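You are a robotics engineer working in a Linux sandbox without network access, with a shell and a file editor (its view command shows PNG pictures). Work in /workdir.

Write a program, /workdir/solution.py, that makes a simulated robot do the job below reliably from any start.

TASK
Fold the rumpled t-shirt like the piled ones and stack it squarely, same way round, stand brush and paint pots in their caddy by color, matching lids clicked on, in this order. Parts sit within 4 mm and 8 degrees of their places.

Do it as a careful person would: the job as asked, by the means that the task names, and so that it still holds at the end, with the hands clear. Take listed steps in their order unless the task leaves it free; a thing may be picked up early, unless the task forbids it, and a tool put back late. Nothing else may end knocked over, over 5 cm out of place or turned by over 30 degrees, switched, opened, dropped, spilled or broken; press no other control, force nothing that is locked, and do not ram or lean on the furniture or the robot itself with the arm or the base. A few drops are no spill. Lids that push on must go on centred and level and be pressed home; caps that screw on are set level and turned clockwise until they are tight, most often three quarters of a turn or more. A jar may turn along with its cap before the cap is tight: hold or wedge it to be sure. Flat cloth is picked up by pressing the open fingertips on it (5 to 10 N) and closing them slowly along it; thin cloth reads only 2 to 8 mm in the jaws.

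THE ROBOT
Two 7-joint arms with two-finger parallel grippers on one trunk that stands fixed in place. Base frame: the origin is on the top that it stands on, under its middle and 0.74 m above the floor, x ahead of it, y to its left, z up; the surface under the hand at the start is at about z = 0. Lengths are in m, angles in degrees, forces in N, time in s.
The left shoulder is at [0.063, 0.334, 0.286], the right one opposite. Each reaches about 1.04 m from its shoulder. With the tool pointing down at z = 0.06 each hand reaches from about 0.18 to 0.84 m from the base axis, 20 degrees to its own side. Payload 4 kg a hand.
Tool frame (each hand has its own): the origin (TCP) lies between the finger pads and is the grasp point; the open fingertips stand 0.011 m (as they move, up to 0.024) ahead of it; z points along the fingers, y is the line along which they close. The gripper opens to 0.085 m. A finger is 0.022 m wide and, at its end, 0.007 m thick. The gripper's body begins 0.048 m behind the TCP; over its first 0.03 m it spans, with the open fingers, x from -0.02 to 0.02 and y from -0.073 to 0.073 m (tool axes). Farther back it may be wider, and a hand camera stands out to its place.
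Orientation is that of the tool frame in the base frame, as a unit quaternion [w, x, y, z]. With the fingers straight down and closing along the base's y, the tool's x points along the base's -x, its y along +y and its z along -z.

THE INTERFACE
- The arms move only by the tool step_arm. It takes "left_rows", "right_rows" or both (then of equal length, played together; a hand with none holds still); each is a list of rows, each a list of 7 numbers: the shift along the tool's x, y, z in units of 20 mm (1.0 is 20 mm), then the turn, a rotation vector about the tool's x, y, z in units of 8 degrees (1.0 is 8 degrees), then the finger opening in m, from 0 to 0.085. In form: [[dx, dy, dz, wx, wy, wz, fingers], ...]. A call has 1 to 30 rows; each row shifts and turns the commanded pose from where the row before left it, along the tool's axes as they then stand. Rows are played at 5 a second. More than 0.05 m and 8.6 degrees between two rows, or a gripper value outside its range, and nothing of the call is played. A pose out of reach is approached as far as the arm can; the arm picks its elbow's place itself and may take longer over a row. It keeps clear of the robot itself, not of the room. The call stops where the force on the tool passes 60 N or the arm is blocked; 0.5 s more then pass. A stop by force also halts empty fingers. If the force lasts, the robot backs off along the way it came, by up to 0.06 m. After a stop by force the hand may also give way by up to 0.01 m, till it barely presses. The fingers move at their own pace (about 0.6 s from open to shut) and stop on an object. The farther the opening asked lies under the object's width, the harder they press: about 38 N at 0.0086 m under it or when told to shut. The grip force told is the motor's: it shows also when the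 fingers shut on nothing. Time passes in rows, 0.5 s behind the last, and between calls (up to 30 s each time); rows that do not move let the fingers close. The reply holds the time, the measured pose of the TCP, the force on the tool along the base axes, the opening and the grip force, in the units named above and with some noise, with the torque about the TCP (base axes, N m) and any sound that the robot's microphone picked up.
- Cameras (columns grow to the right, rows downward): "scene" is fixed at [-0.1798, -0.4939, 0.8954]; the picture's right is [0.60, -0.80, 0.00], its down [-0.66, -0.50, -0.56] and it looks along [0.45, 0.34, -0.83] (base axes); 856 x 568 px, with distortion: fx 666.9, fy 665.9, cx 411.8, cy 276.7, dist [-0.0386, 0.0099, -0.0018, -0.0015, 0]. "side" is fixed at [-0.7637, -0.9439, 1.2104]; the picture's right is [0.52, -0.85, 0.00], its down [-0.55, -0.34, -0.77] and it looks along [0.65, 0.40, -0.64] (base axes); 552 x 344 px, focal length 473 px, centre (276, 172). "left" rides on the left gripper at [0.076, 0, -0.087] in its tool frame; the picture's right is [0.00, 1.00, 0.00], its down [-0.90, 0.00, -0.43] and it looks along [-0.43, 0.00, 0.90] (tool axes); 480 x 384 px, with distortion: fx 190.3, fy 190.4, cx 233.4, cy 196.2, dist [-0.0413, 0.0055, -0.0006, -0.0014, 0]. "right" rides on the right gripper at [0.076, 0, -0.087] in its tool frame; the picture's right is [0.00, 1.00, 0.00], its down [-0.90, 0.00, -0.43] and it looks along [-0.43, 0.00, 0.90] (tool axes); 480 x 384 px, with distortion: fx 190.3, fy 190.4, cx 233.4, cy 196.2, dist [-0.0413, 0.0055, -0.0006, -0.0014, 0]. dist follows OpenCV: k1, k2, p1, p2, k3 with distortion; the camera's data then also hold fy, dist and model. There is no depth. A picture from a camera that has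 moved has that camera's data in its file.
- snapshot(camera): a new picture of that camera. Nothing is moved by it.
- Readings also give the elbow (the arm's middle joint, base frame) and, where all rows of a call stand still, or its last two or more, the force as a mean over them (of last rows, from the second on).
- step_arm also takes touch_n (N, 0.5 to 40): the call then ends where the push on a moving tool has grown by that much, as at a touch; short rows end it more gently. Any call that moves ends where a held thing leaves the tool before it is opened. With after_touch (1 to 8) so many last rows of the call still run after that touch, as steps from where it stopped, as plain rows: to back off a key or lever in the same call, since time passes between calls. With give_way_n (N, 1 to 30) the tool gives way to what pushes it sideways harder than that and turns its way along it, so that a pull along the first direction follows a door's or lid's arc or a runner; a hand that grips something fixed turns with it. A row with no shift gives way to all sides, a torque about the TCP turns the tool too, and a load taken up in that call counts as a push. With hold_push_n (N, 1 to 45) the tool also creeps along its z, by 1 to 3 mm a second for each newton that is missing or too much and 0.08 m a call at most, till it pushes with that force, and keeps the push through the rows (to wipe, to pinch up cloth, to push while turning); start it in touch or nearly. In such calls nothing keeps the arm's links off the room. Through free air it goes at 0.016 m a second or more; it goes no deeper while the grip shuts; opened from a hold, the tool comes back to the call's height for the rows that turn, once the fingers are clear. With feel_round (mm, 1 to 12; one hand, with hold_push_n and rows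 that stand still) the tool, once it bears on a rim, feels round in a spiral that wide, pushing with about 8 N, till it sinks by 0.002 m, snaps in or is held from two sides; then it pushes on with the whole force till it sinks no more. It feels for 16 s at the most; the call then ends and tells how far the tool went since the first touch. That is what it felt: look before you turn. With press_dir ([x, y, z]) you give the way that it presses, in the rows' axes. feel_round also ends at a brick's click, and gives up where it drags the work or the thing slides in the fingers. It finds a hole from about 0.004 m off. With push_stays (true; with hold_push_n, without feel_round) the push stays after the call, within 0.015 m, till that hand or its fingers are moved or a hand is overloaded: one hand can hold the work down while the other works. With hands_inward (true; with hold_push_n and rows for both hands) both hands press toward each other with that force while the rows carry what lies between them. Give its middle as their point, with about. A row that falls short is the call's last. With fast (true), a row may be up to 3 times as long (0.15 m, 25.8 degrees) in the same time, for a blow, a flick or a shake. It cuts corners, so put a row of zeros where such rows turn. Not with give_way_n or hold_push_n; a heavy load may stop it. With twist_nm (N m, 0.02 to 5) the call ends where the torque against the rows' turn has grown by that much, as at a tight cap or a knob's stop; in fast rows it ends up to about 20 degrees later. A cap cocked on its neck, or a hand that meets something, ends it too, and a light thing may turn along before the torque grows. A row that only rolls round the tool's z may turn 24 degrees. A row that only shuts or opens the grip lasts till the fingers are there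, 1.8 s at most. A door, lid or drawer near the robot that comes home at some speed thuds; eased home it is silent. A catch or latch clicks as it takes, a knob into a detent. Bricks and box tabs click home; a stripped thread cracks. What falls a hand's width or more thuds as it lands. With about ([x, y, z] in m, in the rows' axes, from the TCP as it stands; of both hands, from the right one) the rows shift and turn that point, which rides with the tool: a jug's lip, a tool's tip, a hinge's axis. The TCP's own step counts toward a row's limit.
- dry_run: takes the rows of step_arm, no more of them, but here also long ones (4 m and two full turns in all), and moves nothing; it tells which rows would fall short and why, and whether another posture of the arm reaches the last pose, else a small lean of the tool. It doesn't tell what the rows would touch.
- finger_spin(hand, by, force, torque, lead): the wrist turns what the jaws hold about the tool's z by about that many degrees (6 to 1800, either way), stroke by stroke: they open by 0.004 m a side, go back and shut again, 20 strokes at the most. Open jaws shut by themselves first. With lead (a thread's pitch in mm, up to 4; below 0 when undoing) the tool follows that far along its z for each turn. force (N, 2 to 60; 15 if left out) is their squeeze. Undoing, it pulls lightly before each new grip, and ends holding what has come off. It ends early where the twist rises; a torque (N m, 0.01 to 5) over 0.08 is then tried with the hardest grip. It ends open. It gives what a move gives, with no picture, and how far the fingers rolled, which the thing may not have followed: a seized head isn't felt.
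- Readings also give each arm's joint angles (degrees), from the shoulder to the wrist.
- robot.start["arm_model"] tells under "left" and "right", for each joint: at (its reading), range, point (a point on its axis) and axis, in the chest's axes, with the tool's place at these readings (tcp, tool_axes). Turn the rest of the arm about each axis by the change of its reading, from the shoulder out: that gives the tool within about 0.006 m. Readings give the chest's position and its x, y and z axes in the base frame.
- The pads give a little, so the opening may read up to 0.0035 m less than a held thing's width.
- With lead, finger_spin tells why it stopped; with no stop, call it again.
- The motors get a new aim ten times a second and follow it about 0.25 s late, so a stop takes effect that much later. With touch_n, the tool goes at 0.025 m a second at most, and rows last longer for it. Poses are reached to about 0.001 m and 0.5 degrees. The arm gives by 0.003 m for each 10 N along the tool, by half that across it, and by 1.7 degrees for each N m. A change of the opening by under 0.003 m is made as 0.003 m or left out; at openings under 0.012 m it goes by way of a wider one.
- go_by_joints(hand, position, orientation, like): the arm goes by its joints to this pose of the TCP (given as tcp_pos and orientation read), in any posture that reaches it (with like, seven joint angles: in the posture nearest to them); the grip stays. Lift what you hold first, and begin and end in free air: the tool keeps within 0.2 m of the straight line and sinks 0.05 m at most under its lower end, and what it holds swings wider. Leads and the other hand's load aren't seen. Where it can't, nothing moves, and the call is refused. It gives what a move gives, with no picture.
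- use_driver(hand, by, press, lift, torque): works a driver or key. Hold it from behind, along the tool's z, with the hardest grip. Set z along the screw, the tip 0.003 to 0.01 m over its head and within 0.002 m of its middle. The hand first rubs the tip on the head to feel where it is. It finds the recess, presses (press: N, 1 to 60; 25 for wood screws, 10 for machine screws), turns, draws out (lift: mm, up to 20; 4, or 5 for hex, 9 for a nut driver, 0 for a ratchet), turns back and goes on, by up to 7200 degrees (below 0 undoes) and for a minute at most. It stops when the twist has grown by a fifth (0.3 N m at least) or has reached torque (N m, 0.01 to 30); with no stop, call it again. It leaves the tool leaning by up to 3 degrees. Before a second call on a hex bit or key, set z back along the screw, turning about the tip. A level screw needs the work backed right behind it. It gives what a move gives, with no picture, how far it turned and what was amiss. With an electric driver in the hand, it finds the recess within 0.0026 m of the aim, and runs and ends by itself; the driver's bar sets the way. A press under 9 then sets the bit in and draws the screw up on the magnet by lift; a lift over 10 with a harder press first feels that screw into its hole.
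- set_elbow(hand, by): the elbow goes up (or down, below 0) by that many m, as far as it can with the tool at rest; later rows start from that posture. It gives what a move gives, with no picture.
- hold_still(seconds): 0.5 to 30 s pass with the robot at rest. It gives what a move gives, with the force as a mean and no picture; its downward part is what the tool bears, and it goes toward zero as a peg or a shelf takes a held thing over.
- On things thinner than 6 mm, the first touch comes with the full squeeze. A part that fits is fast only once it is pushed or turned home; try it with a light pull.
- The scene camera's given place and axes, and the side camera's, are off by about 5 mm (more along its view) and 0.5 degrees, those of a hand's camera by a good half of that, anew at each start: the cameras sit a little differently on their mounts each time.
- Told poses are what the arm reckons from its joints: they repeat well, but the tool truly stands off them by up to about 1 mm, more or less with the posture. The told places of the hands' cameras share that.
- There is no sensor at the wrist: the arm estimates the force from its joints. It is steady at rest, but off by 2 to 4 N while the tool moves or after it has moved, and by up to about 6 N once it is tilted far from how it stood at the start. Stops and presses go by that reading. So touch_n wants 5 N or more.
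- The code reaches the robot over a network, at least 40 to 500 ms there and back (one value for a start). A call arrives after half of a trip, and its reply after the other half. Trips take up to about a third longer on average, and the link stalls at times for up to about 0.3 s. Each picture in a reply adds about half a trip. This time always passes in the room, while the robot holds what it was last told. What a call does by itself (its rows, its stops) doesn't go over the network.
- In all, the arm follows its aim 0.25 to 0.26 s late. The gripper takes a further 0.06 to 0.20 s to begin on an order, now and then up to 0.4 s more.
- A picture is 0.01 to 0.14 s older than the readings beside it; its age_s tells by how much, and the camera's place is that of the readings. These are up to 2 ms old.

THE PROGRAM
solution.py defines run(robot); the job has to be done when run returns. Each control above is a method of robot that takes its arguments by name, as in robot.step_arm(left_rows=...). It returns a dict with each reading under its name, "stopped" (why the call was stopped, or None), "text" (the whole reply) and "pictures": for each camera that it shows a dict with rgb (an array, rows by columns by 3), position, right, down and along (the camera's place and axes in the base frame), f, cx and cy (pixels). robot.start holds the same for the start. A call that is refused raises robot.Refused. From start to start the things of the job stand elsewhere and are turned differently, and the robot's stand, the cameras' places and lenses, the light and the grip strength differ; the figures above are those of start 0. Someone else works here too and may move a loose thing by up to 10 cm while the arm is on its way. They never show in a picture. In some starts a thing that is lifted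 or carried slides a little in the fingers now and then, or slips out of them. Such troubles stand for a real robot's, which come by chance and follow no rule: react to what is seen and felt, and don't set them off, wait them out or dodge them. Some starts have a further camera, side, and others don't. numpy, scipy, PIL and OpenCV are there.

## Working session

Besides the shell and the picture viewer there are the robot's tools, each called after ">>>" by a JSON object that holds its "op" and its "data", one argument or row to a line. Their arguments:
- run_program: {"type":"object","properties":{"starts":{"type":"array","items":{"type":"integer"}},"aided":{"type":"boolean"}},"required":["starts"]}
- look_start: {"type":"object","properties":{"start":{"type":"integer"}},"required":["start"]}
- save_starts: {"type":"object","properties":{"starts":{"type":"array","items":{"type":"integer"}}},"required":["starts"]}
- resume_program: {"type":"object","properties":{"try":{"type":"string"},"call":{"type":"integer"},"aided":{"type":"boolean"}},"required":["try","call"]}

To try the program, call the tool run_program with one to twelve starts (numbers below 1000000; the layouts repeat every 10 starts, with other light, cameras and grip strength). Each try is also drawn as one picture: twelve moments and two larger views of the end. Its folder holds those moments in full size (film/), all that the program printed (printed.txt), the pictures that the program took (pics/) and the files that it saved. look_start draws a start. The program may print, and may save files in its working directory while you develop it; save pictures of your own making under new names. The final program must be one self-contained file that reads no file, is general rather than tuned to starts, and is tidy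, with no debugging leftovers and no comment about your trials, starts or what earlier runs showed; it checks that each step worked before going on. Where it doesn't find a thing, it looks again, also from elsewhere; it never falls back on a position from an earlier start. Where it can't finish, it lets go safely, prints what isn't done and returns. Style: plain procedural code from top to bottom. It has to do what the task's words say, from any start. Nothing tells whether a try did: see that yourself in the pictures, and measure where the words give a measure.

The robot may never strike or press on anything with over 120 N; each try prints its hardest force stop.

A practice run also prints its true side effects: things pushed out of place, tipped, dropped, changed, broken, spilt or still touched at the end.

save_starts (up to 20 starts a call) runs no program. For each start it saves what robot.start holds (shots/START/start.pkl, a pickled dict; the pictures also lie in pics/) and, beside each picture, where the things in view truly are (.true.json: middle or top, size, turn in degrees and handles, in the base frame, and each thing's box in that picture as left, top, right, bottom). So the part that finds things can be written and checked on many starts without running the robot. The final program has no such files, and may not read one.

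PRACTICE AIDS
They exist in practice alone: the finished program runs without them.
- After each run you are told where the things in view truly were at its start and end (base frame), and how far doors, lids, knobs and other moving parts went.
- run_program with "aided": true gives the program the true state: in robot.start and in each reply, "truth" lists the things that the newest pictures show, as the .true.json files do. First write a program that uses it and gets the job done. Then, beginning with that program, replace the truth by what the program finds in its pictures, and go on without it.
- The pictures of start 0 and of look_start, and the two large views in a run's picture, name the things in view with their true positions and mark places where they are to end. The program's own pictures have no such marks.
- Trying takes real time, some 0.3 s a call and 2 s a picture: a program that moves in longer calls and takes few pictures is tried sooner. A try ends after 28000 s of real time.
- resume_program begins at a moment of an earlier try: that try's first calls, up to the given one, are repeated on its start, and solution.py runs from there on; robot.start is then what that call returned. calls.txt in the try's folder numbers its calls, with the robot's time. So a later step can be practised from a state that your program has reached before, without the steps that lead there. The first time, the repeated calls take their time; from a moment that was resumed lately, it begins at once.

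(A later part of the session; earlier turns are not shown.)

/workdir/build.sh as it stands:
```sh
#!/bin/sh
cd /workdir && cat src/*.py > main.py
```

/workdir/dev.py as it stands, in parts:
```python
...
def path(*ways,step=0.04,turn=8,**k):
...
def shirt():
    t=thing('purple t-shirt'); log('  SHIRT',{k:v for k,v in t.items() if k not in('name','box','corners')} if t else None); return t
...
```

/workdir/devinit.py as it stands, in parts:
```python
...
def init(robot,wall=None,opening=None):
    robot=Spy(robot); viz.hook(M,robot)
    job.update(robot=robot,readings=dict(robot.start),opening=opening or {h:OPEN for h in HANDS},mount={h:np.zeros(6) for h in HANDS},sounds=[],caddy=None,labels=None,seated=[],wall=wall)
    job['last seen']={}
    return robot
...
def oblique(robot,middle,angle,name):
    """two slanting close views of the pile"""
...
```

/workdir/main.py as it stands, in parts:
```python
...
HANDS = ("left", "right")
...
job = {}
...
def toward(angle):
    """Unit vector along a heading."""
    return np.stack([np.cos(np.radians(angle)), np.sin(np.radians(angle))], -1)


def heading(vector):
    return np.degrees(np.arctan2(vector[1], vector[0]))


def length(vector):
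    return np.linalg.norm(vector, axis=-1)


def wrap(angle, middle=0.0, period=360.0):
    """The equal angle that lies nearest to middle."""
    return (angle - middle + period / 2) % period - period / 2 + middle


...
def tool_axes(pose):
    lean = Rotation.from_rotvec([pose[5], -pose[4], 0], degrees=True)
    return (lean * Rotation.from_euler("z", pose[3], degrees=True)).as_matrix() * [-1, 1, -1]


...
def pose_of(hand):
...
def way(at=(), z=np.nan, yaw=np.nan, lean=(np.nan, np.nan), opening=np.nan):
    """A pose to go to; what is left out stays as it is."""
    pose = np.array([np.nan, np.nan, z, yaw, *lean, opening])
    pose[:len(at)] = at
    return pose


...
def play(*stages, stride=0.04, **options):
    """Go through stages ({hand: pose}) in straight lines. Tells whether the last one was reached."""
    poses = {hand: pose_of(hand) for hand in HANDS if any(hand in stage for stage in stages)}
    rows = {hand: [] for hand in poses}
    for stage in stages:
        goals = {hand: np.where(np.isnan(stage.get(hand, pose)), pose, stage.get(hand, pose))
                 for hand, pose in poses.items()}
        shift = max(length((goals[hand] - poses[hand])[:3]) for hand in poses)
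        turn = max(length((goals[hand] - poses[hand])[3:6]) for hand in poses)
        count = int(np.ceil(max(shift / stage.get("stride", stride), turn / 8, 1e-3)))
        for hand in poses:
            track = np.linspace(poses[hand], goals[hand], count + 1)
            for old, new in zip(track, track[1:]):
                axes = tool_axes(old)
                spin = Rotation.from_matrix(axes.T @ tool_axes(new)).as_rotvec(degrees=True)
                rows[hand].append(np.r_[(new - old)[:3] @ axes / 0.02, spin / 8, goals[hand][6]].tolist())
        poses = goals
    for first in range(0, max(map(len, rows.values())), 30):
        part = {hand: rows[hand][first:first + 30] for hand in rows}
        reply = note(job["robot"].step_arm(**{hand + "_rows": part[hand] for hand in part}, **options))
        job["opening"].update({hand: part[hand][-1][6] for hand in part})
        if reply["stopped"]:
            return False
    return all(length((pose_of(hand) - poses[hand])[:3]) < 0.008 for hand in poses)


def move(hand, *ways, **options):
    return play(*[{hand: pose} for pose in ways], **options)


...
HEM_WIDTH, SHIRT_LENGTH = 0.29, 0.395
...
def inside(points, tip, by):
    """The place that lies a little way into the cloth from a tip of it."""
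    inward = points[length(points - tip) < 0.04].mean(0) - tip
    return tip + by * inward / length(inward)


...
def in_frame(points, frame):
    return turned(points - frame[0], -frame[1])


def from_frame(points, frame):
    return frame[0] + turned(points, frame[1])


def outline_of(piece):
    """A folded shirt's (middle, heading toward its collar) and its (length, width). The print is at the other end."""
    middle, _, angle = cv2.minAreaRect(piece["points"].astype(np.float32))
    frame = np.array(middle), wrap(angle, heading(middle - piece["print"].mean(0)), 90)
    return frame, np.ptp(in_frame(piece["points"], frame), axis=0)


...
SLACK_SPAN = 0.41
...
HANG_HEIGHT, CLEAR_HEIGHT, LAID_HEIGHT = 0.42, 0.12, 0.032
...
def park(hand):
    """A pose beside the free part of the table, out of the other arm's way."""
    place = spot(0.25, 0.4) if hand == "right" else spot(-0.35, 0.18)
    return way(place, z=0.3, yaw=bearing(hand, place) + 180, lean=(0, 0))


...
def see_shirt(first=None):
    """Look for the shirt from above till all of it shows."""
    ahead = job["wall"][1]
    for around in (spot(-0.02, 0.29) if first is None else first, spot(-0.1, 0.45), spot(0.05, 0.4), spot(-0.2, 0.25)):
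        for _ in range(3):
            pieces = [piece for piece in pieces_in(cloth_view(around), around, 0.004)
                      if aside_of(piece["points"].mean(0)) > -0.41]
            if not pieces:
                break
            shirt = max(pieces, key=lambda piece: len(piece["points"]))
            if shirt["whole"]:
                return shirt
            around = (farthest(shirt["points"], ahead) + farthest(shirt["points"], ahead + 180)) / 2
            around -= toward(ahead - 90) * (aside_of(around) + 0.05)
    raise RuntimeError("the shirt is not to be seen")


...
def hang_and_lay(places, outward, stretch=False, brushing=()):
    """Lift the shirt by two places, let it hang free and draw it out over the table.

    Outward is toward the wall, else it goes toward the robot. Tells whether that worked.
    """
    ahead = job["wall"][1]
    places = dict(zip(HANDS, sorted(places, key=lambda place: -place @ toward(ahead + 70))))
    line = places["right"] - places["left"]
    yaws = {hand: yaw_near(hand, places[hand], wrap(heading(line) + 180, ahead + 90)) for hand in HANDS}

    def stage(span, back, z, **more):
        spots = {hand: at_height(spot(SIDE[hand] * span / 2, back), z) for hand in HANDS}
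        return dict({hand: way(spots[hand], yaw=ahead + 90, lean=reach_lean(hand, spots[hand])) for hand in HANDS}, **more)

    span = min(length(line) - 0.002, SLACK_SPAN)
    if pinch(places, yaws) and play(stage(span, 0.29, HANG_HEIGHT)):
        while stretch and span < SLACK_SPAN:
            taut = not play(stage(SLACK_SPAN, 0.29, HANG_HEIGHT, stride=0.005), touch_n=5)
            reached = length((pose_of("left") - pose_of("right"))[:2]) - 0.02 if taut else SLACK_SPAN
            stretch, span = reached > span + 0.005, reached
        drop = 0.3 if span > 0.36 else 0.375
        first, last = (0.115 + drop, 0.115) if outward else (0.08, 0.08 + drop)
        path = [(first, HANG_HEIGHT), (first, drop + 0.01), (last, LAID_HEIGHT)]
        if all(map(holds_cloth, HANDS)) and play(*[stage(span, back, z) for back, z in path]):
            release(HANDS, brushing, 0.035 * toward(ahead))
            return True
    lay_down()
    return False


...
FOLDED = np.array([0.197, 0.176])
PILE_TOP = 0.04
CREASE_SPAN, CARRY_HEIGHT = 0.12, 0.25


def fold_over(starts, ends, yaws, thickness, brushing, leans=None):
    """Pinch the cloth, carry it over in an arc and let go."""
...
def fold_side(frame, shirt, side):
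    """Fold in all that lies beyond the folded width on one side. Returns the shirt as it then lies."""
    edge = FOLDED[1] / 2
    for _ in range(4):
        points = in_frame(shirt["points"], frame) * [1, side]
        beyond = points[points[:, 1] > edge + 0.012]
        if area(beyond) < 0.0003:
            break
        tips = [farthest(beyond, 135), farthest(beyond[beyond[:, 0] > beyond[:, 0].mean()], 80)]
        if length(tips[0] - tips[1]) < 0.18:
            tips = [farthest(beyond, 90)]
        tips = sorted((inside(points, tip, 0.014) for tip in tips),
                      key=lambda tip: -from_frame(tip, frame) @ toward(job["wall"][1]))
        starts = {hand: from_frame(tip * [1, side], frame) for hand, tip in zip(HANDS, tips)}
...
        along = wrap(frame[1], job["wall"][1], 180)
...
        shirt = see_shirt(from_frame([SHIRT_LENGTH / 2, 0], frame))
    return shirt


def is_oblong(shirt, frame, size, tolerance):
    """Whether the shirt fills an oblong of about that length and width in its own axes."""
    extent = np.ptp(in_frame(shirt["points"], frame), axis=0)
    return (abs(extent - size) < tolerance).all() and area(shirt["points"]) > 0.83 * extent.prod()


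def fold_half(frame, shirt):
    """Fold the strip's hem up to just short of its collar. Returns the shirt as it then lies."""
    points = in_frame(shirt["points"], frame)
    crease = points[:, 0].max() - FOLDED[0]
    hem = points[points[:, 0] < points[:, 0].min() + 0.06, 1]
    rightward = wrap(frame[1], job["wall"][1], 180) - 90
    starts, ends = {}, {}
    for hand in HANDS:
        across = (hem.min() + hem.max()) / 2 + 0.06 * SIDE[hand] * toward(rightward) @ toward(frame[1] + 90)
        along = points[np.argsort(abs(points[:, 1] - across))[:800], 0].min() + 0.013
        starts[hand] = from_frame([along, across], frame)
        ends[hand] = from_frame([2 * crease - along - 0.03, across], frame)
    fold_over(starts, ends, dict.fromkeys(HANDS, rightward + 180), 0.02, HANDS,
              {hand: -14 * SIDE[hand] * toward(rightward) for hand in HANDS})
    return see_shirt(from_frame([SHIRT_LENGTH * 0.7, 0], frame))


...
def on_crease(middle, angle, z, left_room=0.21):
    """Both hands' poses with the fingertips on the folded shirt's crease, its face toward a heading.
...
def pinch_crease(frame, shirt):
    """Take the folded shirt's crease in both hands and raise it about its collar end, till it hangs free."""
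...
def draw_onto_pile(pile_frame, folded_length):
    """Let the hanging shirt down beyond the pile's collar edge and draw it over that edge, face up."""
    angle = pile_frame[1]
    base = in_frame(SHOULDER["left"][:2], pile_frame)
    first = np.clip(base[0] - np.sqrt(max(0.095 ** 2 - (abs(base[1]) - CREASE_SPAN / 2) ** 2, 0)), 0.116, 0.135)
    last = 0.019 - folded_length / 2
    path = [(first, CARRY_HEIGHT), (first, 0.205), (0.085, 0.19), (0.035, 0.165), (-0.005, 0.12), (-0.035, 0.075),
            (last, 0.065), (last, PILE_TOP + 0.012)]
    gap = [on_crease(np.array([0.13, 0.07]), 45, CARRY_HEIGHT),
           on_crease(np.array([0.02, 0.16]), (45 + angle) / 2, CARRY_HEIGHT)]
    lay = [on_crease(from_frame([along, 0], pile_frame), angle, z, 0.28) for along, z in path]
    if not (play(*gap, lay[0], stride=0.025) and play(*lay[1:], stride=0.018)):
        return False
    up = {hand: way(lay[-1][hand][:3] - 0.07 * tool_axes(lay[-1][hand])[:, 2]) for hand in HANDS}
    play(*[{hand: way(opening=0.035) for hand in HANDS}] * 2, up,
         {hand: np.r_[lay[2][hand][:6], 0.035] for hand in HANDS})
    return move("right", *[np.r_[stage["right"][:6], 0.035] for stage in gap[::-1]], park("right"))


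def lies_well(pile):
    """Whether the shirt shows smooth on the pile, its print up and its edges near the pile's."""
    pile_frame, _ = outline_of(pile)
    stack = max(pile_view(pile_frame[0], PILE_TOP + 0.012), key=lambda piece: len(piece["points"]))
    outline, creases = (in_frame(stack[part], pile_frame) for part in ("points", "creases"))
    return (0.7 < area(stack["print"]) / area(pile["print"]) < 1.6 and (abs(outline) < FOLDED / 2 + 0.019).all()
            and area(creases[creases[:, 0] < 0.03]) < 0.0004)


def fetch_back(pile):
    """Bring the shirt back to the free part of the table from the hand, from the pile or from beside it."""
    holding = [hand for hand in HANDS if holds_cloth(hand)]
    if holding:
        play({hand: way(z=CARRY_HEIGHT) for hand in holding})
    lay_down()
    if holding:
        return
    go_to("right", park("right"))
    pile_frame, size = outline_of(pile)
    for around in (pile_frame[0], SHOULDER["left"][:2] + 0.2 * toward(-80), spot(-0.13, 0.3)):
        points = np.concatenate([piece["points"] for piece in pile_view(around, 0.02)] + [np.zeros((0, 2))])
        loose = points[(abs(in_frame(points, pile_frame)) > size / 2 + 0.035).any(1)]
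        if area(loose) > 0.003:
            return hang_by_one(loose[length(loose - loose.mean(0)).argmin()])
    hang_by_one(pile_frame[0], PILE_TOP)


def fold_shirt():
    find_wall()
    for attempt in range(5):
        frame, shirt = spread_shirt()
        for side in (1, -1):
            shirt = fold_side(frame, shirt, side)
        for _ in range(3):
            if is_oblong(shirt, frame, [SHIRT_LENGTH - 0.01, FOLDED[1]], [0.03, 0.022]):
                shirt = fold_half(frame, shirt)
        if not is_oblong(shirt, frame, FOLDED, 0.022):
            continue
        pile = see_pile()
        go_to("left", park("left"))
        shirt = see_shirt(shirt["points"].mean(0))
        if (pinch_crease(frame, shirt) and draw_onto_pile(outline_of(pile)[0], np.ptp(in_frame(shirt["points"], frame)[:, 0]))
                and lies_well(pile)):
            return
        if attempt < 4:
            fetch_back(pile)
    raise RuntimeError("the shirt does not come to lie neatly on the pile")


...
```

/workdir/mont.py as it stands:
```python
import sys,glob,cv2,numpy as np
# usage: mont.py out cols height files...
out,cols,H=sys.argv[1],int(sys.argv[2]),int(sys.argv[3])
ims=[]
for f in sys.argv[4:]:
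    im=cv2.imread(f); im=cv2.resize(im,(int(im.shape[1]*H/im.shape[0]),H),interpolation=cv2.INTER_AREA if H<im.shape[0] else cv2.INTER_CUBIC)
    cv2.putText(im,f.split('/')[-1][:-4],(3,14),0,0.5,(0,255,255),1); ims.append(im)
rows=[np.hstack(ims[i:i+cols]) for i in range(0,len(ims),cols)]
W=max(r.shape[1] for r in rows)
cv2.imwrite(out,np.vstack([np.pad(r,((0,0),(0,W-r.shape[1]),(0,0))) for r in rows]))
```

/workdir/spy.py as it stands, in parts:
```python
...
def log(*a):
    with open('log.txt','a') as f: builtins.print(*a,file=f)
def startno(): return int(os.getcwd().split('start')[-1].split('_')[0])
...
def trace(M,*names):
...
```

View /workdir/v/a.png

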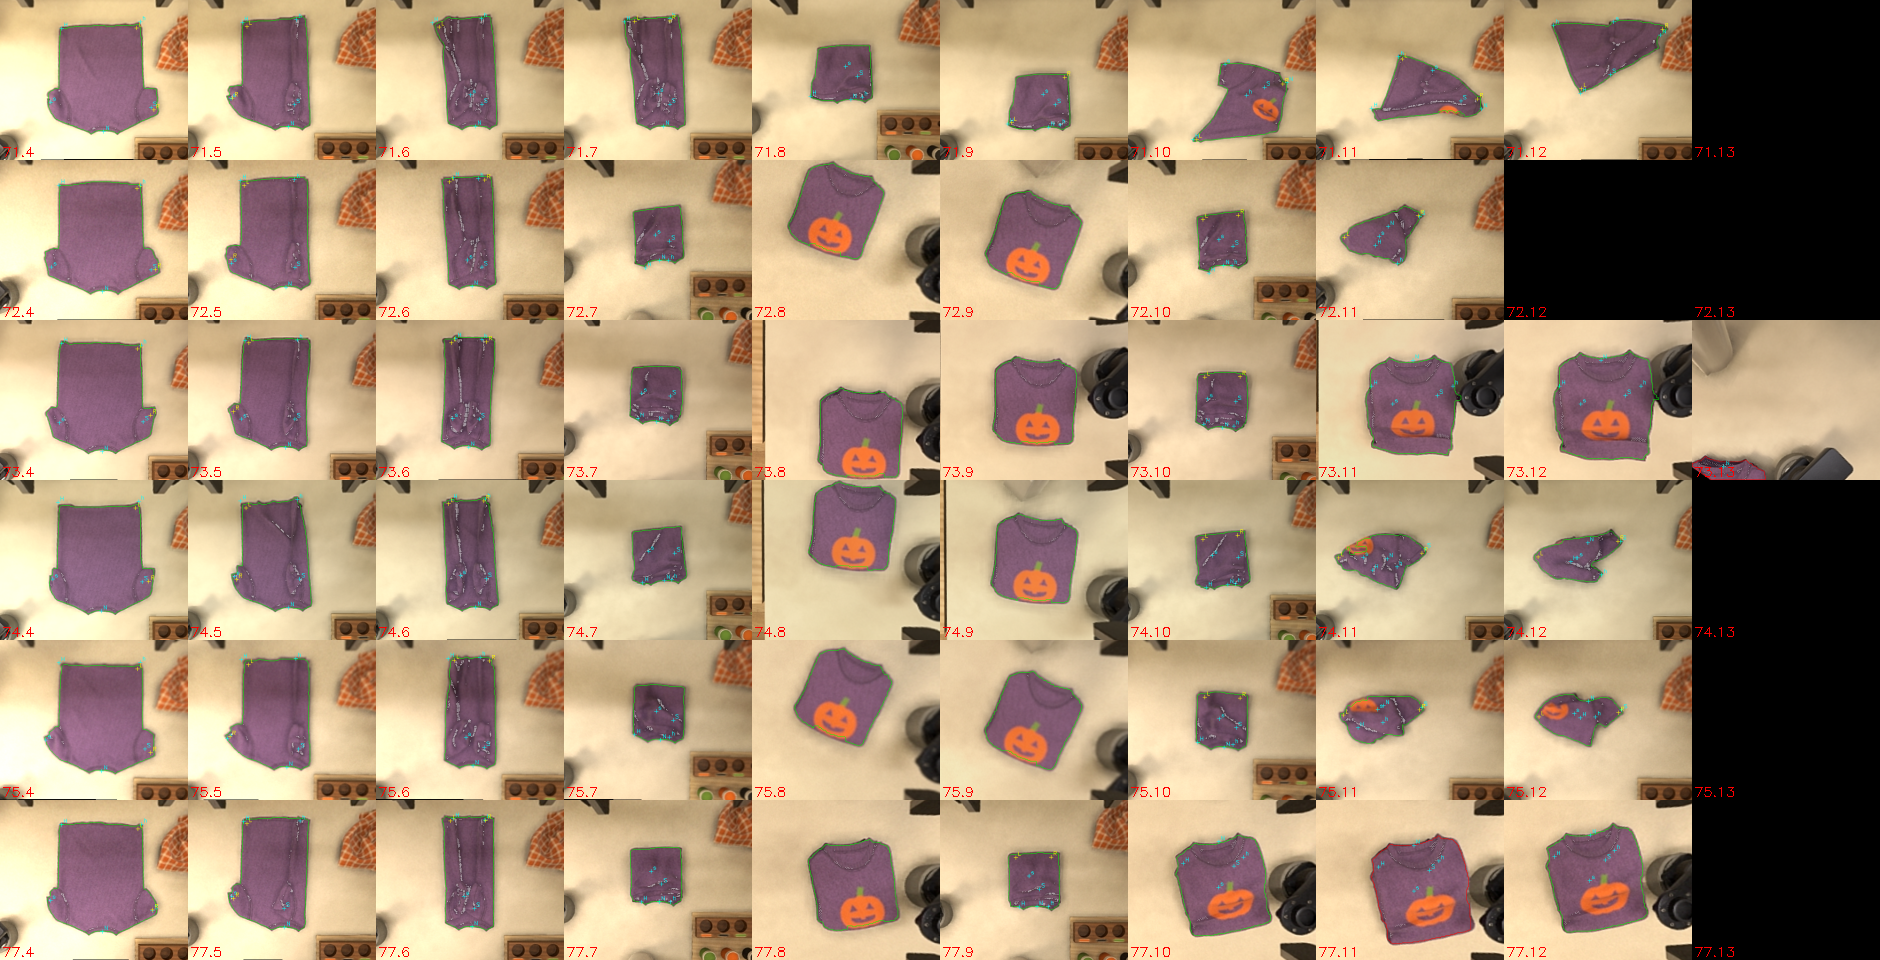

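```bash
cd /workdir; for s in 72 74 75 73 77; do echo == $s; grep -v -E "TRUTH|snap|FRAME" runs/037_start$s/log.txt | grep -B6 "^PINCH_CREASE" | grep '^#' | cut -c1-330; done; echo; grep -v -E "TRUTH|snap|FRAME" runs/037_start71/log.txt | grep -A14 "^MAP 5" | cut -c1-230
```

```text
== 72
#61 t=166.0 rt=1167 {'hand': 'left', 'by': 0.2} l[0.3196, -0.1674, 0.4007] F[0.2, -0.2, 0.2] o=0.0847/0.0 q3=-22 ev=0.25  ['left SHORT: row 1']
#62 t=171.1 rt=1173  l[0.3254, -0.0632, 0.0407] F[0.0, -0.2, 1.5] o=0.04/0.9 q3=-17 ev=0.27 r[0.4263, -0.1453, 0.0388] F[1.5, 1.1, 0.6] o=0.0405/0.2 q3=-40 ev=-0.00  
#63 t=173.1 rt=1193  l[0.3235, -0.0677, 0.0319] F[-1.5, -2.5, 12.2] o=0.0068/37.4 q3=-15 ev=0.26 r[0.4281, -0.1453, 0.0309] F[-0.8, -0.7, 13.6] o=0.0055/37.7 q3=-39 ev=0.00  
#64 t=177.1 rt=1230  l[0.2391, -0.1751, 0.2683] F[0.5, -0.7, -0.3] o=0.0064/38.2 q3=-35 ev=0.25 r[0.3402, -0.2563, 0.271] F[0.6, 0.7, 0.0] o=0.0053/37.6 q3=-62 ev=-0.20  
== 74
#52 t=150.5 rt=1139 {'hand': 'left', 'by': 0.2} l[0.3413, -0.1318, 0.3992] F[-1.5, 1.9, -1.3] o=0.0848/0.0 q3=-25 ev=0.27  ['left SHORT: row 1']
#53 t=156.0 rt=1149  l[0.3459, -0.0268, 0.0405] F[-1.4, -0.6, 0.3] o=0.04/0.0 q3=-19 ev=0.30 r[0.447, -0.1081, 0.0414] F[1.1, 2.0, 0.4] o=0.04/0.1 q3=-40 ev=0.02  
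#54 t=157.9 rt=1166  l[0.3452, -0.0293, 0.0313] F[-2.1, -3.2, 10.5] o=0.0088/27.8 q3=-17 ev=0.30 r[0.4486, -0.1077, 0.0325] F[-1.3, -1.3, 17.2] o=0.0076/28.4 q3=-39 ev=0.03  
#55 t=161.5 rt=1196  l[0.2581, -0.1358, 0.2686] F[-1.2, -0.4, -1.6] o=0.0076/28.1 q3=-41 ev=0.28 r[0.3612, -0.2194, 0.2678] F[1.0, 1.9, -0.2] o=0.0068/28.3 q3=-60 ev=-0.18  
== 75
#55 t=151.9 rt=1121 {'hand': 'left', 'by': 0.2} l[0.3931, -0.0932, 0.3996] F[0.6, 1.4, -0.3] o=0.0851/0.0 q3=-9 ev=0.27  ['left SHORT: row 1']
#56 t=156.5 rt=1128  l[0.4087, 0.0131, 0.0399] F[0.5, 0.9, -1.2] o=0.0396/0.3 q3=-15 ev=0.35 r[0.4966, -0.0836, 0.0383] F[1.1, 1.0, -0.7] o=0.0399/0.0 q3=-49 ev=0.03  
#57 t=158.4 rt=1147  l[0.4081, 0.0086, 0.0331] F[-2.4, -1.2, 11.8] o=0.0063/38.4 q3=-13 ev=0.34 r[0.5, -0.0829, 0.0323] F[-3.1, -1.2, 12.9] o=0.0063/39.1 q3=-49 ev=0.04  
#58 t=162.1 rt=1176  l[0.3071, -0.0826, 0.2677] F[-0.5, 1.5, -1.8] o=0.0059/38.8 q3=-30 ev=0.30 r[0.3953, -0.1782, 0.2706] F[0.1, 0.9, -2.2] o=0.0063/39.0 q3=-70 ev=-0.15  
== 73
#56 t=153.8 rt=1110 {'hand': 'left', 'by': 0.2} l[0.3424, -0.1183, 0.4005] F[0.2, -0.4, -0.5] o=0.0853/0.0 q3=-5 ev=0.24  ['left SHORT: row 1']
#57 t=158.4 rt=1117  l[0.3566, -0.0111, 0.0399] F[-0.4, 0.0, 1.6] o=0.0408/0.2 q3=-8 ev=0.28 r[0.4493, -0.1034, 0.0397] F[1.6, 0.1, 0.7] o=0.0408/0.1 q3=-40 ev=0.02  
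#58 t=160.3 rt=1137  l[0.357, -0.0148, 0.0312] F[-0.8, -1.9, 11.9] o=0.0057/39.8 q3=-6 ev=0.28 r[0.452, -0.103, 0.0316] F[-1.2, 0.4, 16.1] o=0.0057/39.9 q3=-40 ev=0.03  
#59 t=164.1 rt=1164  l[0.2578, -0.1119, 0.2699] F[0.1, -0.4, -1.4] o=0.0052/40.2 q3=-22 ev=0.26 r[0.351, -0.2046, 0.2692] F[0.2, -0.1, 0.2] o=0.0057/39.6 q3=-62 ev=-0.18  
== 77
#58 t=180.1 rt=1172 {'hand': 'left', 'by': 0.2} l[0.3054, -0.1558, 0.3986] F[-1.9, 1.4, -0.5] o=0.0851/0.1 q3=-21 ev=0.24  ['left SHORT: row 1']
#59 t=185.9 rt=1185  l[0.3183, -0.0506, 0.04] F[-2.3, 0.7, 0.9] o=0.0396/0.1 q3=-18 ev=0.28 r[0.4103, -0.1411, 0.0406] F[-0.1, 1.6, -0.6] o=0.0403/0.1 q3=-34 ev=-0.00  
#60 t=188.1 rt=1205  l[0.3169, -0.0549, 0.0318] F[-2.4, -0.7, 11.8] o=0.0073/34.7 q3=-15 ev=0.27 r[0.4117, -0.1419, 0.0319] F[-3.6, -2.5, 16.4] o=0.0069/34.6 q3=-34 ev=0.00  
#61 t=192.0 rt=1235  l[0.2204, -0.1492, 0.2694] F[-2.8, 0.3, -0.6] o=0.0069/35.0 q3=-39 ev=0.27 r[0.3131, -0.2438, 0.2694] F[-0.5, 1.7, -2.4] o=0.0063/34.8 q3=-53 ev=-0.20  

MAP 5
#28 t=91.0 rt=920  l[0.4385, 0.127, 0.0374] F[0.0, -0.1, 0.3] o=0.0295/0.1 q3=8 ev=0.33 r[0.228, -0.01, 0.0377] F[1.1, 1.6, 1.7] o=0.0295/0.0 q3=-23 ev=0.06  
#29 t=97.5 rt=979  l[0.4385, 0.1281, 0.0261] F[2.4, 0.7, 4.9] o=0.004/9.3 q3=8 ev=0.34 r[0.2317, -0.0085, 0.0271] F[1.3, -1.5, 7.2] o=0.004/8.2 q3=-21 ev=0.07  
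PINCH {'left': array([0.4376, 0.1287]), 'right': array([ 0.2304, -0.0084])} ({'left': np.float64(47.86387184179708), 'right': np.float64(227.86387184179708)},) True
#30 t=100.5 rt=1026  l[0.4618, 0.1058, 0.0337] F[1.4, 0.9, 0.8] o=0.004/9.1 q3=8 ev=0.33 r[0.3462, -0.1146, 0.0328] F[1.4, 1.7, 1.8] o=0.004/8.2 q3=-23 ev=0.04  
#31 t=103.1 rt=1060  l[0.4856, 0.0849, 0.1202] F[1.3, 1.0, 0.3] o=0.0301/0.0 q3=10 ev=0.32 r[0.3465, -0.114, 0.1202] F[1.0, -0.8, -0.1] o=0.0301/0.1 q3=-34 ev=-0.04  
#32 t=106.3 rt=1067  l[0.3906, -0.0897, 0.4004] F[0.6, 1.3, 1.4] o=0.0853/0.0 q3=10 ev=0.24 r[0.4984, -0.3235, 0.2986] F[1.5, -0.6, -0.8] o=0.0301/0.0 q3=-24 ev=-0.13  
MAP 6
#34 t=110.2 rt=1077  l[0.4452, 0.1157, 0.0381] F[1.3, 1.1, 1.2] o=0.0301/0.1 q3=9 ev=0.33  
#35 t=113.2 rt=1096  l[0.4484, 0.1166, 0.0258] F[2.7, -0.6, 5.3] o=0.0037/25.6 q3=8 ev=0.33  
PINCH {'left': array([0.4469, 0.1173])} ({'left': np.float64(47.86387184179708), 'right': np.float64(227.86387184179708)},) True
#36 t=117.0 rt=1118  l[0.4492, 0.1151, 0.0344] F[1.6, -0.5, -1.2] o=0.0037/25.6 q3=8 ev=0.33  
#37 t=119.2 rt=1129  l[0.4495, 0.1154, 0.1199] F[1.9, 0.2, 0.0] o=0.0295/0.1 q3=11 ev=0.31  
#38 t=122.3 rt=1132  l[0.3902, -0.0904, 0.3999] F[1.6, -0.7, 0.0] o=0.0849/0.2 q3=8 ev=0.24 r[0.4978, -0.3225, 0.3007] F[2.1, 1.3, 0.3] o=0.0301/0.0 q3=-24 ev=-0.13  
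MAP 7
```

```bash
cd /workdir; python mont.py v/a.png 5 340 runs/037_start71/m05.png runs/037_start71/m06.png runs/037_start74/m05.png runs/037_start75/m06.png runs/037_start72/m07.png runs/037_start73/m11.png runs/037_start77/m10.png runs/037_start77/o.png runs/030_start0/o*.png
```

```text
(no output)
```

View /workdir/v/a.png

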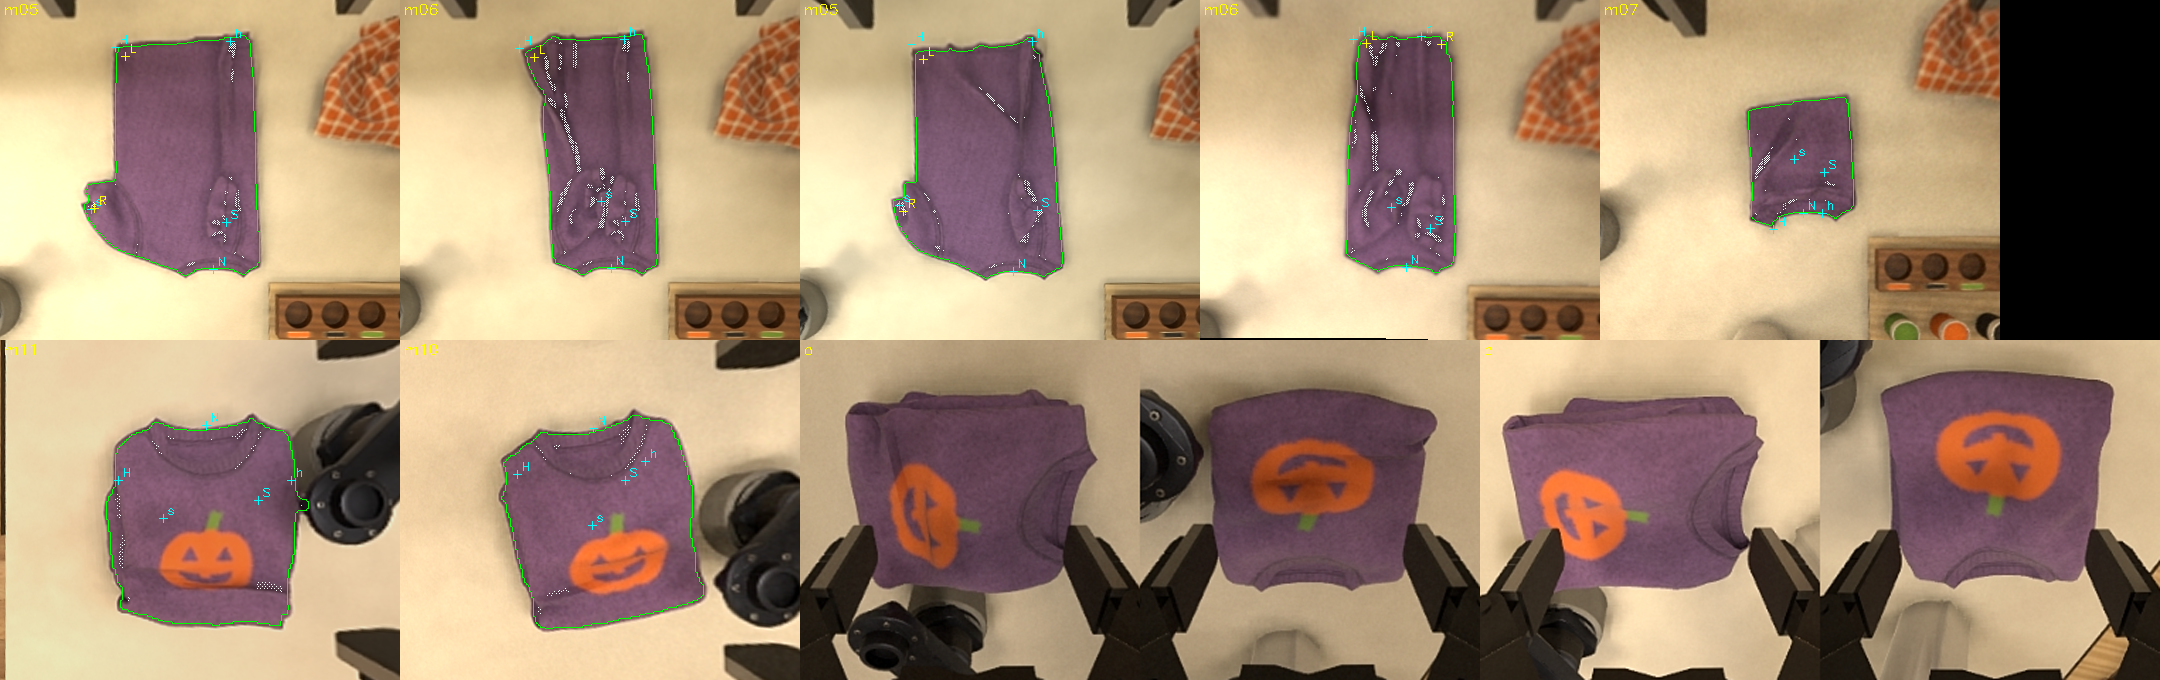

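```bash
cd /workdir; for d in 037_start71 037_start72 037_start73 037_start74 037_start75 037_start77 022_start0 030_start0; do echo $d $(grep -E "^TRUTH|^T " runs/$d/log.txt | sed -E "s/.*'top_z': ([0-9.]+).*/\1/" | tr '\n' ' '); done; grep -E "OUTLINE_OF|WALL_IN" runs/037_start73/log.txt | cut -c1-200; grep -E "FRAME_OF" runs/037_start73/log.txt | sed -n 3p; grep -A12 "^PINCH_CREASE" runs/037_start73/log.txt | grep '^#' | cut -c1-250
```

```text
037_start71 0.115 0.115 0.025 0.032 0.03 0.031 0.028 0.046 0.046 0.049 0.045 0.033
037_start72 0.115 0.115 0.024 0.022 0.03 0.035 0.04 0.04 0.04 0.04 0.055
037_start73 0.115 0.115 0.026 0.027 0.031 0.03 0.042 0.042 0.042 0.042 0.079 0.079 0.079 0.079
037_start74 0.115 0.115 0.026 0.031 0.042 0.042 0.042 0.042 0.042 0.042 0.063 0.059
037_start75 0.115 0.115 0.03 0.027 0.031 0.034 0.053 0.053 0.053 0.053 0.057 0.053
037_start77 0.115 0.115 0.03 0.043 0.03 0.037 0.04 0.04 0.04 0.08 0.08 0.08
022_start0 0.115 0.115 0.026 0.024 0.031 0.029 0.029 0.038 0.026 0.027 0.039 0.046 0.046 0.092
030_start0 0.043 0.04 0.264 0.27 0.274 0.187 0.077 0.077 0.078 0.078
WALL_IN <pic> -> (0.5220, 45)
OUTLINE_OF <pic> -> (([-0.1602  0.075 ], 42.3575), [0.1823 0.1745])
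OUTLINE_OF <pic> -> (([-0.1602  0.075 ], 42.3575), [0.1823 0.1745])
OUTLINE_OF <pic> -> (([-0.1602  0.075 ], 42.3575), [0.1823 0.1745])
FRAME_OF <(17296, 2)> 223.5000 ([ 0.6248 -0.0367], [0.4451 0.1605]) -> ([0.5349 0.0619], -135.5878)
#60 t=169.1 rt=1198  l[-0.1074, 0.2148, 0.2761] F[1.2, -1.3, -0.2] o=0.0052/39.8 q3=-78 ev=0.32 r[-0.0158, 0.1207, 0.2767] F[-1.4, -0.2, 1.9] o=0.0057/39.9 q3=-52 ev=-0.00  
#61 t=174.1 rt=1244  l[-0.2675, 0.0724, 0.0802] F[0.3, -1.1, 6.3] o=0.0052/40.4 q3=-117 ev=0.11 r[-0.1718, -0.0142, 0.0766] F[0.0, 0.1, 6.8] o=0.0052/40.2 q3=-48 ev=0.10  
#62 t=177.8 rt=1276  l[-0.1433, 0.1848, 0.2144] F[-1.3, -1.5, -0.9] o=0.0351/0.1 q3=-88 ev=0.31 r[-0.0529, 0.0913, 0.2127] F[0.7, 0.0, 0.7] o=0.0351/0.1 q3=-50 ev=0.02  
#63 t=183.4 rt=1281  r[0.4971, -0.3235, 0.301] F[-0.9, -0.4, 1.5] o=0.0351/0.1 q3=-23 ev=-0.13  
#64 t=188.2 rt=1286 {'hand': 'left'} l[-0.09, 0.1756, 0.2799] F[-0.3, 1.4, 0.5] o=0.0351/0.2 q3=-3 ev=0.36  
#65 t=189.6 rt=1287  l[-0.1754, 0.0872, 0.2794] F[0.6, 0.7, 0.1] o=0.0853/0.1 q3=-6 ev=0.23  
#66 snap left
```

```bash
cd /workdir; python - <<'EOF'
def rep(a,b):
    global s
    assert s.count(a)==1,(s.count(a),a); s=s.replace(a,b)
p='src/a_core.py'; s=open(p).read()
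rep("[:3]) < 0.008 for hand in poses)","[:3]) < 0.015 for hand in poses)")
open(p,'w').write(s)
p='src/b1_shirt_see.py'; s=open(p).read()
a=s.index('def outline_of')
s=s[:a]+'''def squared(points, near):
    """The middle of an oblong of cloth, and the heading of its sides that lies nearest to a given one."""
    middle, _, angle = cv2.minAreaRect(points.astype(np.float32))
    return np.array(middle), wrap(angle, near, 90)


def size_of(piece, frame):
    return np.ptp(in_frame(piece["points"], frame), axis=0)


def frame_of_pile(pile):
    """A folded shirt's middle and the heading toward its collar. The print is at the other end."""
    return squared(pile["points"], heading(pile["points"].mean(0) - pile["print"].mean(0)))
'''
open(p,'w').write(s)
p='src/b2_shirt_do.py'; s=open(p).read()
rep('''        while stretch and span < SLACK_SPAN:
            taut = not play(stage(SLACK_SPAN, 0.29, HANG_HEIGHT, stride=0.005), touch_n=5)
            reached = length((pose_of("left") - pose_of("right"))[:2]) - 0.02 if taut else SLACK_SPAN
            stretch, span = reached > span + 0.005, reached
''','''        for _ in range(2 * stretch):
            if span < SLACK_SPAN:
                taut = not play(stage(SLACK_SPAN, 0.29, HANG_HEIGHT, stride=0.005), touch_n=5.5)
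                span = length((pose_of("left") - pose_of("right"))[:2]) - 0.02 if taut else SLACK_SPAN
''')
rep('''        starts = {hand: from_frame(tip * [1, side], frame) for hand, tip in zip(HANDS, tips)}
        ends = {hand: from_frame([tip[0], (2 * edge + 0.012 - tip[1]) * side], frame) for hand, tip in zip(HANDS, tips)}
        along = wrap(frame[1], job["wall"][1], 180)
        fold_over(starts, ends, {"left": along, "right": along + 180}, 0.012, ["left"] * (len(tips) > 1))
''','''        starts, ends = {}, {}
        for hand, (along, across) in zip(HANDS, tips):
            inward = min(2 * edge + 0.012 - across, max(across - 0.074, 0.04))
            starts[hand], ends[hand] = from_frame([[along, across * side], [along, inward * side]], frame)
        yaw = wrap(frame[1], job["wall"][1], 180)
        fold_over(starts, ends, {"left": yaw, "right": yaw + 180}, 0.012, ["left"] if tips[0][0] < 0.15 else [])
''')
rep('''        tips = sorted((inside(points, tip, 0.014) for tip in tips),
                      key=lambda tip: -from_frame(tip, frame) @ toward(job["wall"][1]))
''','''        tips = [inside(points, tip, 0.014) for tip in tips]
''')
rep('''    extent = np.ptp(in_frame(shirt["points"], frame), axis=0)
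''','''    extent = size_of(shirt, frame)
''')
rep('''along - 0.03, across]''','''along - HALF[0], across]''')
rep('''rightward + 180), 0.02, HANDS,''','''rightward + 180), HALF[1], HALF[2],''')
rep('''CREASE_SPAN, CARRY_HEIGHT = 0.12, 0.25
''','''CREASE_SPAN, CARRY_HEIGHT = 0.12, 0.25
HALF = 0.03, 0.026, HANDS
''')
rep('''see_shirt(from_frame([SHIRT_LENGTH * 0.7, 0], frame))''','''see_shirt(from_frame([crease + FOLDED[0] / 2, 0], frame))''')
rep('''    up = {hand: way(lay[-1][hand][:3] - 0.07 * tool_axes(lay[-1][hand])[:, 2]) for hand in HANDS}
    play(*[{hand: way(opening=0.035) for hand in HANDS}] * 2, up,
         {hand: np.r_[lay[2][hand][:6], 0.035] for hand in HANDS})
    return move("right", *[np.r_[stage["right"][:6], 0.035] for stage in gap[::-1]], park("right"))
''','''    brush = [on_crease(from_frame([last - onward, 0], pile_frame), angle, PILE_TOP + z, 0.28)
             for onward, z in [(0, 0.012), (0, 0.012), (0, 0.024), (0.032, 0.024), (0.025, 0.09)]]
    for stage in brush + lay[:3] + gap:
        for hand in HANDS:
            stage[hand][6] = 0.035
    play(*brush[:4], dict(brush[4], stride=0.04), dict(lay[2], stride=0.04), stride=0.012)
    return move("right", *[stage["right"] for stage in gap[::-1]], park("right"))
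''')
rep('''    pile_frame, _ = outline_of(pile)
''','''    pile_frame = frame_of_pile(pile)
''')
rep('''    pile_frame, size = outline_of(pile)
''','''    pile_frame = frame_of_pile(pile)
''')
rep('> size / 2 + 0.035)','> FOLDED / 2 + 0.035)')
rep('''        for _ in range(3):
            if is_oblong(shirt, frame, [SHIRT''','''        frame = squared(shirt["points"], frame[1])
        for _ in range(3):
            if is_oblong(shirt, frame, [SHIRT''')
rep('''        if (pinch_crease(frame, shirt) and draw_onto_pile(outline_of(pile)[0], np.ptp(in_frame(shirt["points"], frame)[:, 0]))
                and lies_well(pile)):
''','''        if pinch_crease(frame, shirt) and draw_onto_pile(frame_of_pile(pile), size_of(shirt, frame)[0]) and lies_well(pile):
''')
open(p,'w').write(s)
EOF
./build.sh; grep -n "outline_of" main.py *.py | grep -v "^main" | cut -c1-80
cat > shirt.py <<'EOF'
import sys; sys.path.insert(0,"/workdir")
from devinit import *
trace(M,'wall_in','frame_of','frame_of_pile','size_of','is_oblong','lies_well','fetch_back','pinch_crease','draw_onto_pile','hang_and_lay','hang_by_one')
def run(robot):
    robot=init(robot); robot.cap=CAP; VARY(startno())
    W=M.lies_well
    def w(pile):
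        r=W(pile); robot.cap=1e9; oblique(robot,*frame_of_pile(pile),'o'); raise Capped
    M.lies_well=w
    try: M.fold_shirt(); log('DONE')
    except Capped: log('CAPPED')
    except RuntimeError as e: log('ERROR',e)
EOF
cp shirt.py solution.py; cat >> solution.py <<'EOF'
CAP=215
def VARY(n):
    if n%2: M.HALF=(0.022,0.02,())
EOF
cat > t15.py <<'EOF'
# smoke test with a fake robot that just integrates rows
import main as M, numpy as np
from main import *
calls=[]
M.play=lambda *s,**k:(calls.append(s),True)[1]
M.move=lambda *s,**k:True
job['wall']=(0.52,45)
print(draw_onto_pile((np.array([-0.16,0.075]),42.),0.195))
np.set_printoptions(precision=3,suppress=True)
for st in calls[-1]: print(st['left'],st['right'])
EOF
python t15.py
```

```text
full.py:4:trace(M,'wall_in','hem_of','frame_of','outline_of','is_oblong','stack_
shirt.py:3:trace(M,'wall_in','frame_of','outline_of','is_oblong','lies_well','fe
shirt.py:6:    try: M.fold_shirt(); log('DONE'); robot.cap=1e9; oblique(robot,*o
solution.py:3:trace(M,'wall_in','frame_of','outline_of','is_oblong','lies_well',
solution.py:6:    try: M.fold_shirt(); log('DONE'); robot.cap=1e9; oblique(robot
True
[ -0.267   0.076   0.079 -42.     19.894 -22.094   0.035] [ -0.17   -0.013   0.074 312.    -19.462 -23.766   0.035]
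[ -0.267   0.076   0.079 -42.     19.894 -22.094   0.035] [ -0.17   -0.013   0.074 312.    -19.462 -23.766   0.035]
[ -0.267   0.076   0.091 -42.     19.894 -22.094   0.035] [ -0.17   -0.013   0.086 312.    -19.462 -23.766   0.035]
[ -0.29    0.055   0.091 -42.     19.894 -22.094   0.035] [ -0.192  -0.032   0.084 312.    -24.296 -28.265   0.035]
[ -0.285   0.059   0.157 -42.     19.894 -22.094   0.035] [ -0.188  -0.028   0.151 312.    -23.207 -27.248   0.035]
[ -0.143   0.183   0.217 -42.     14.206 -15.778   0.035] [ -0.053   0.089   0.215 312.     -9.222  -3.913   0.035]
```

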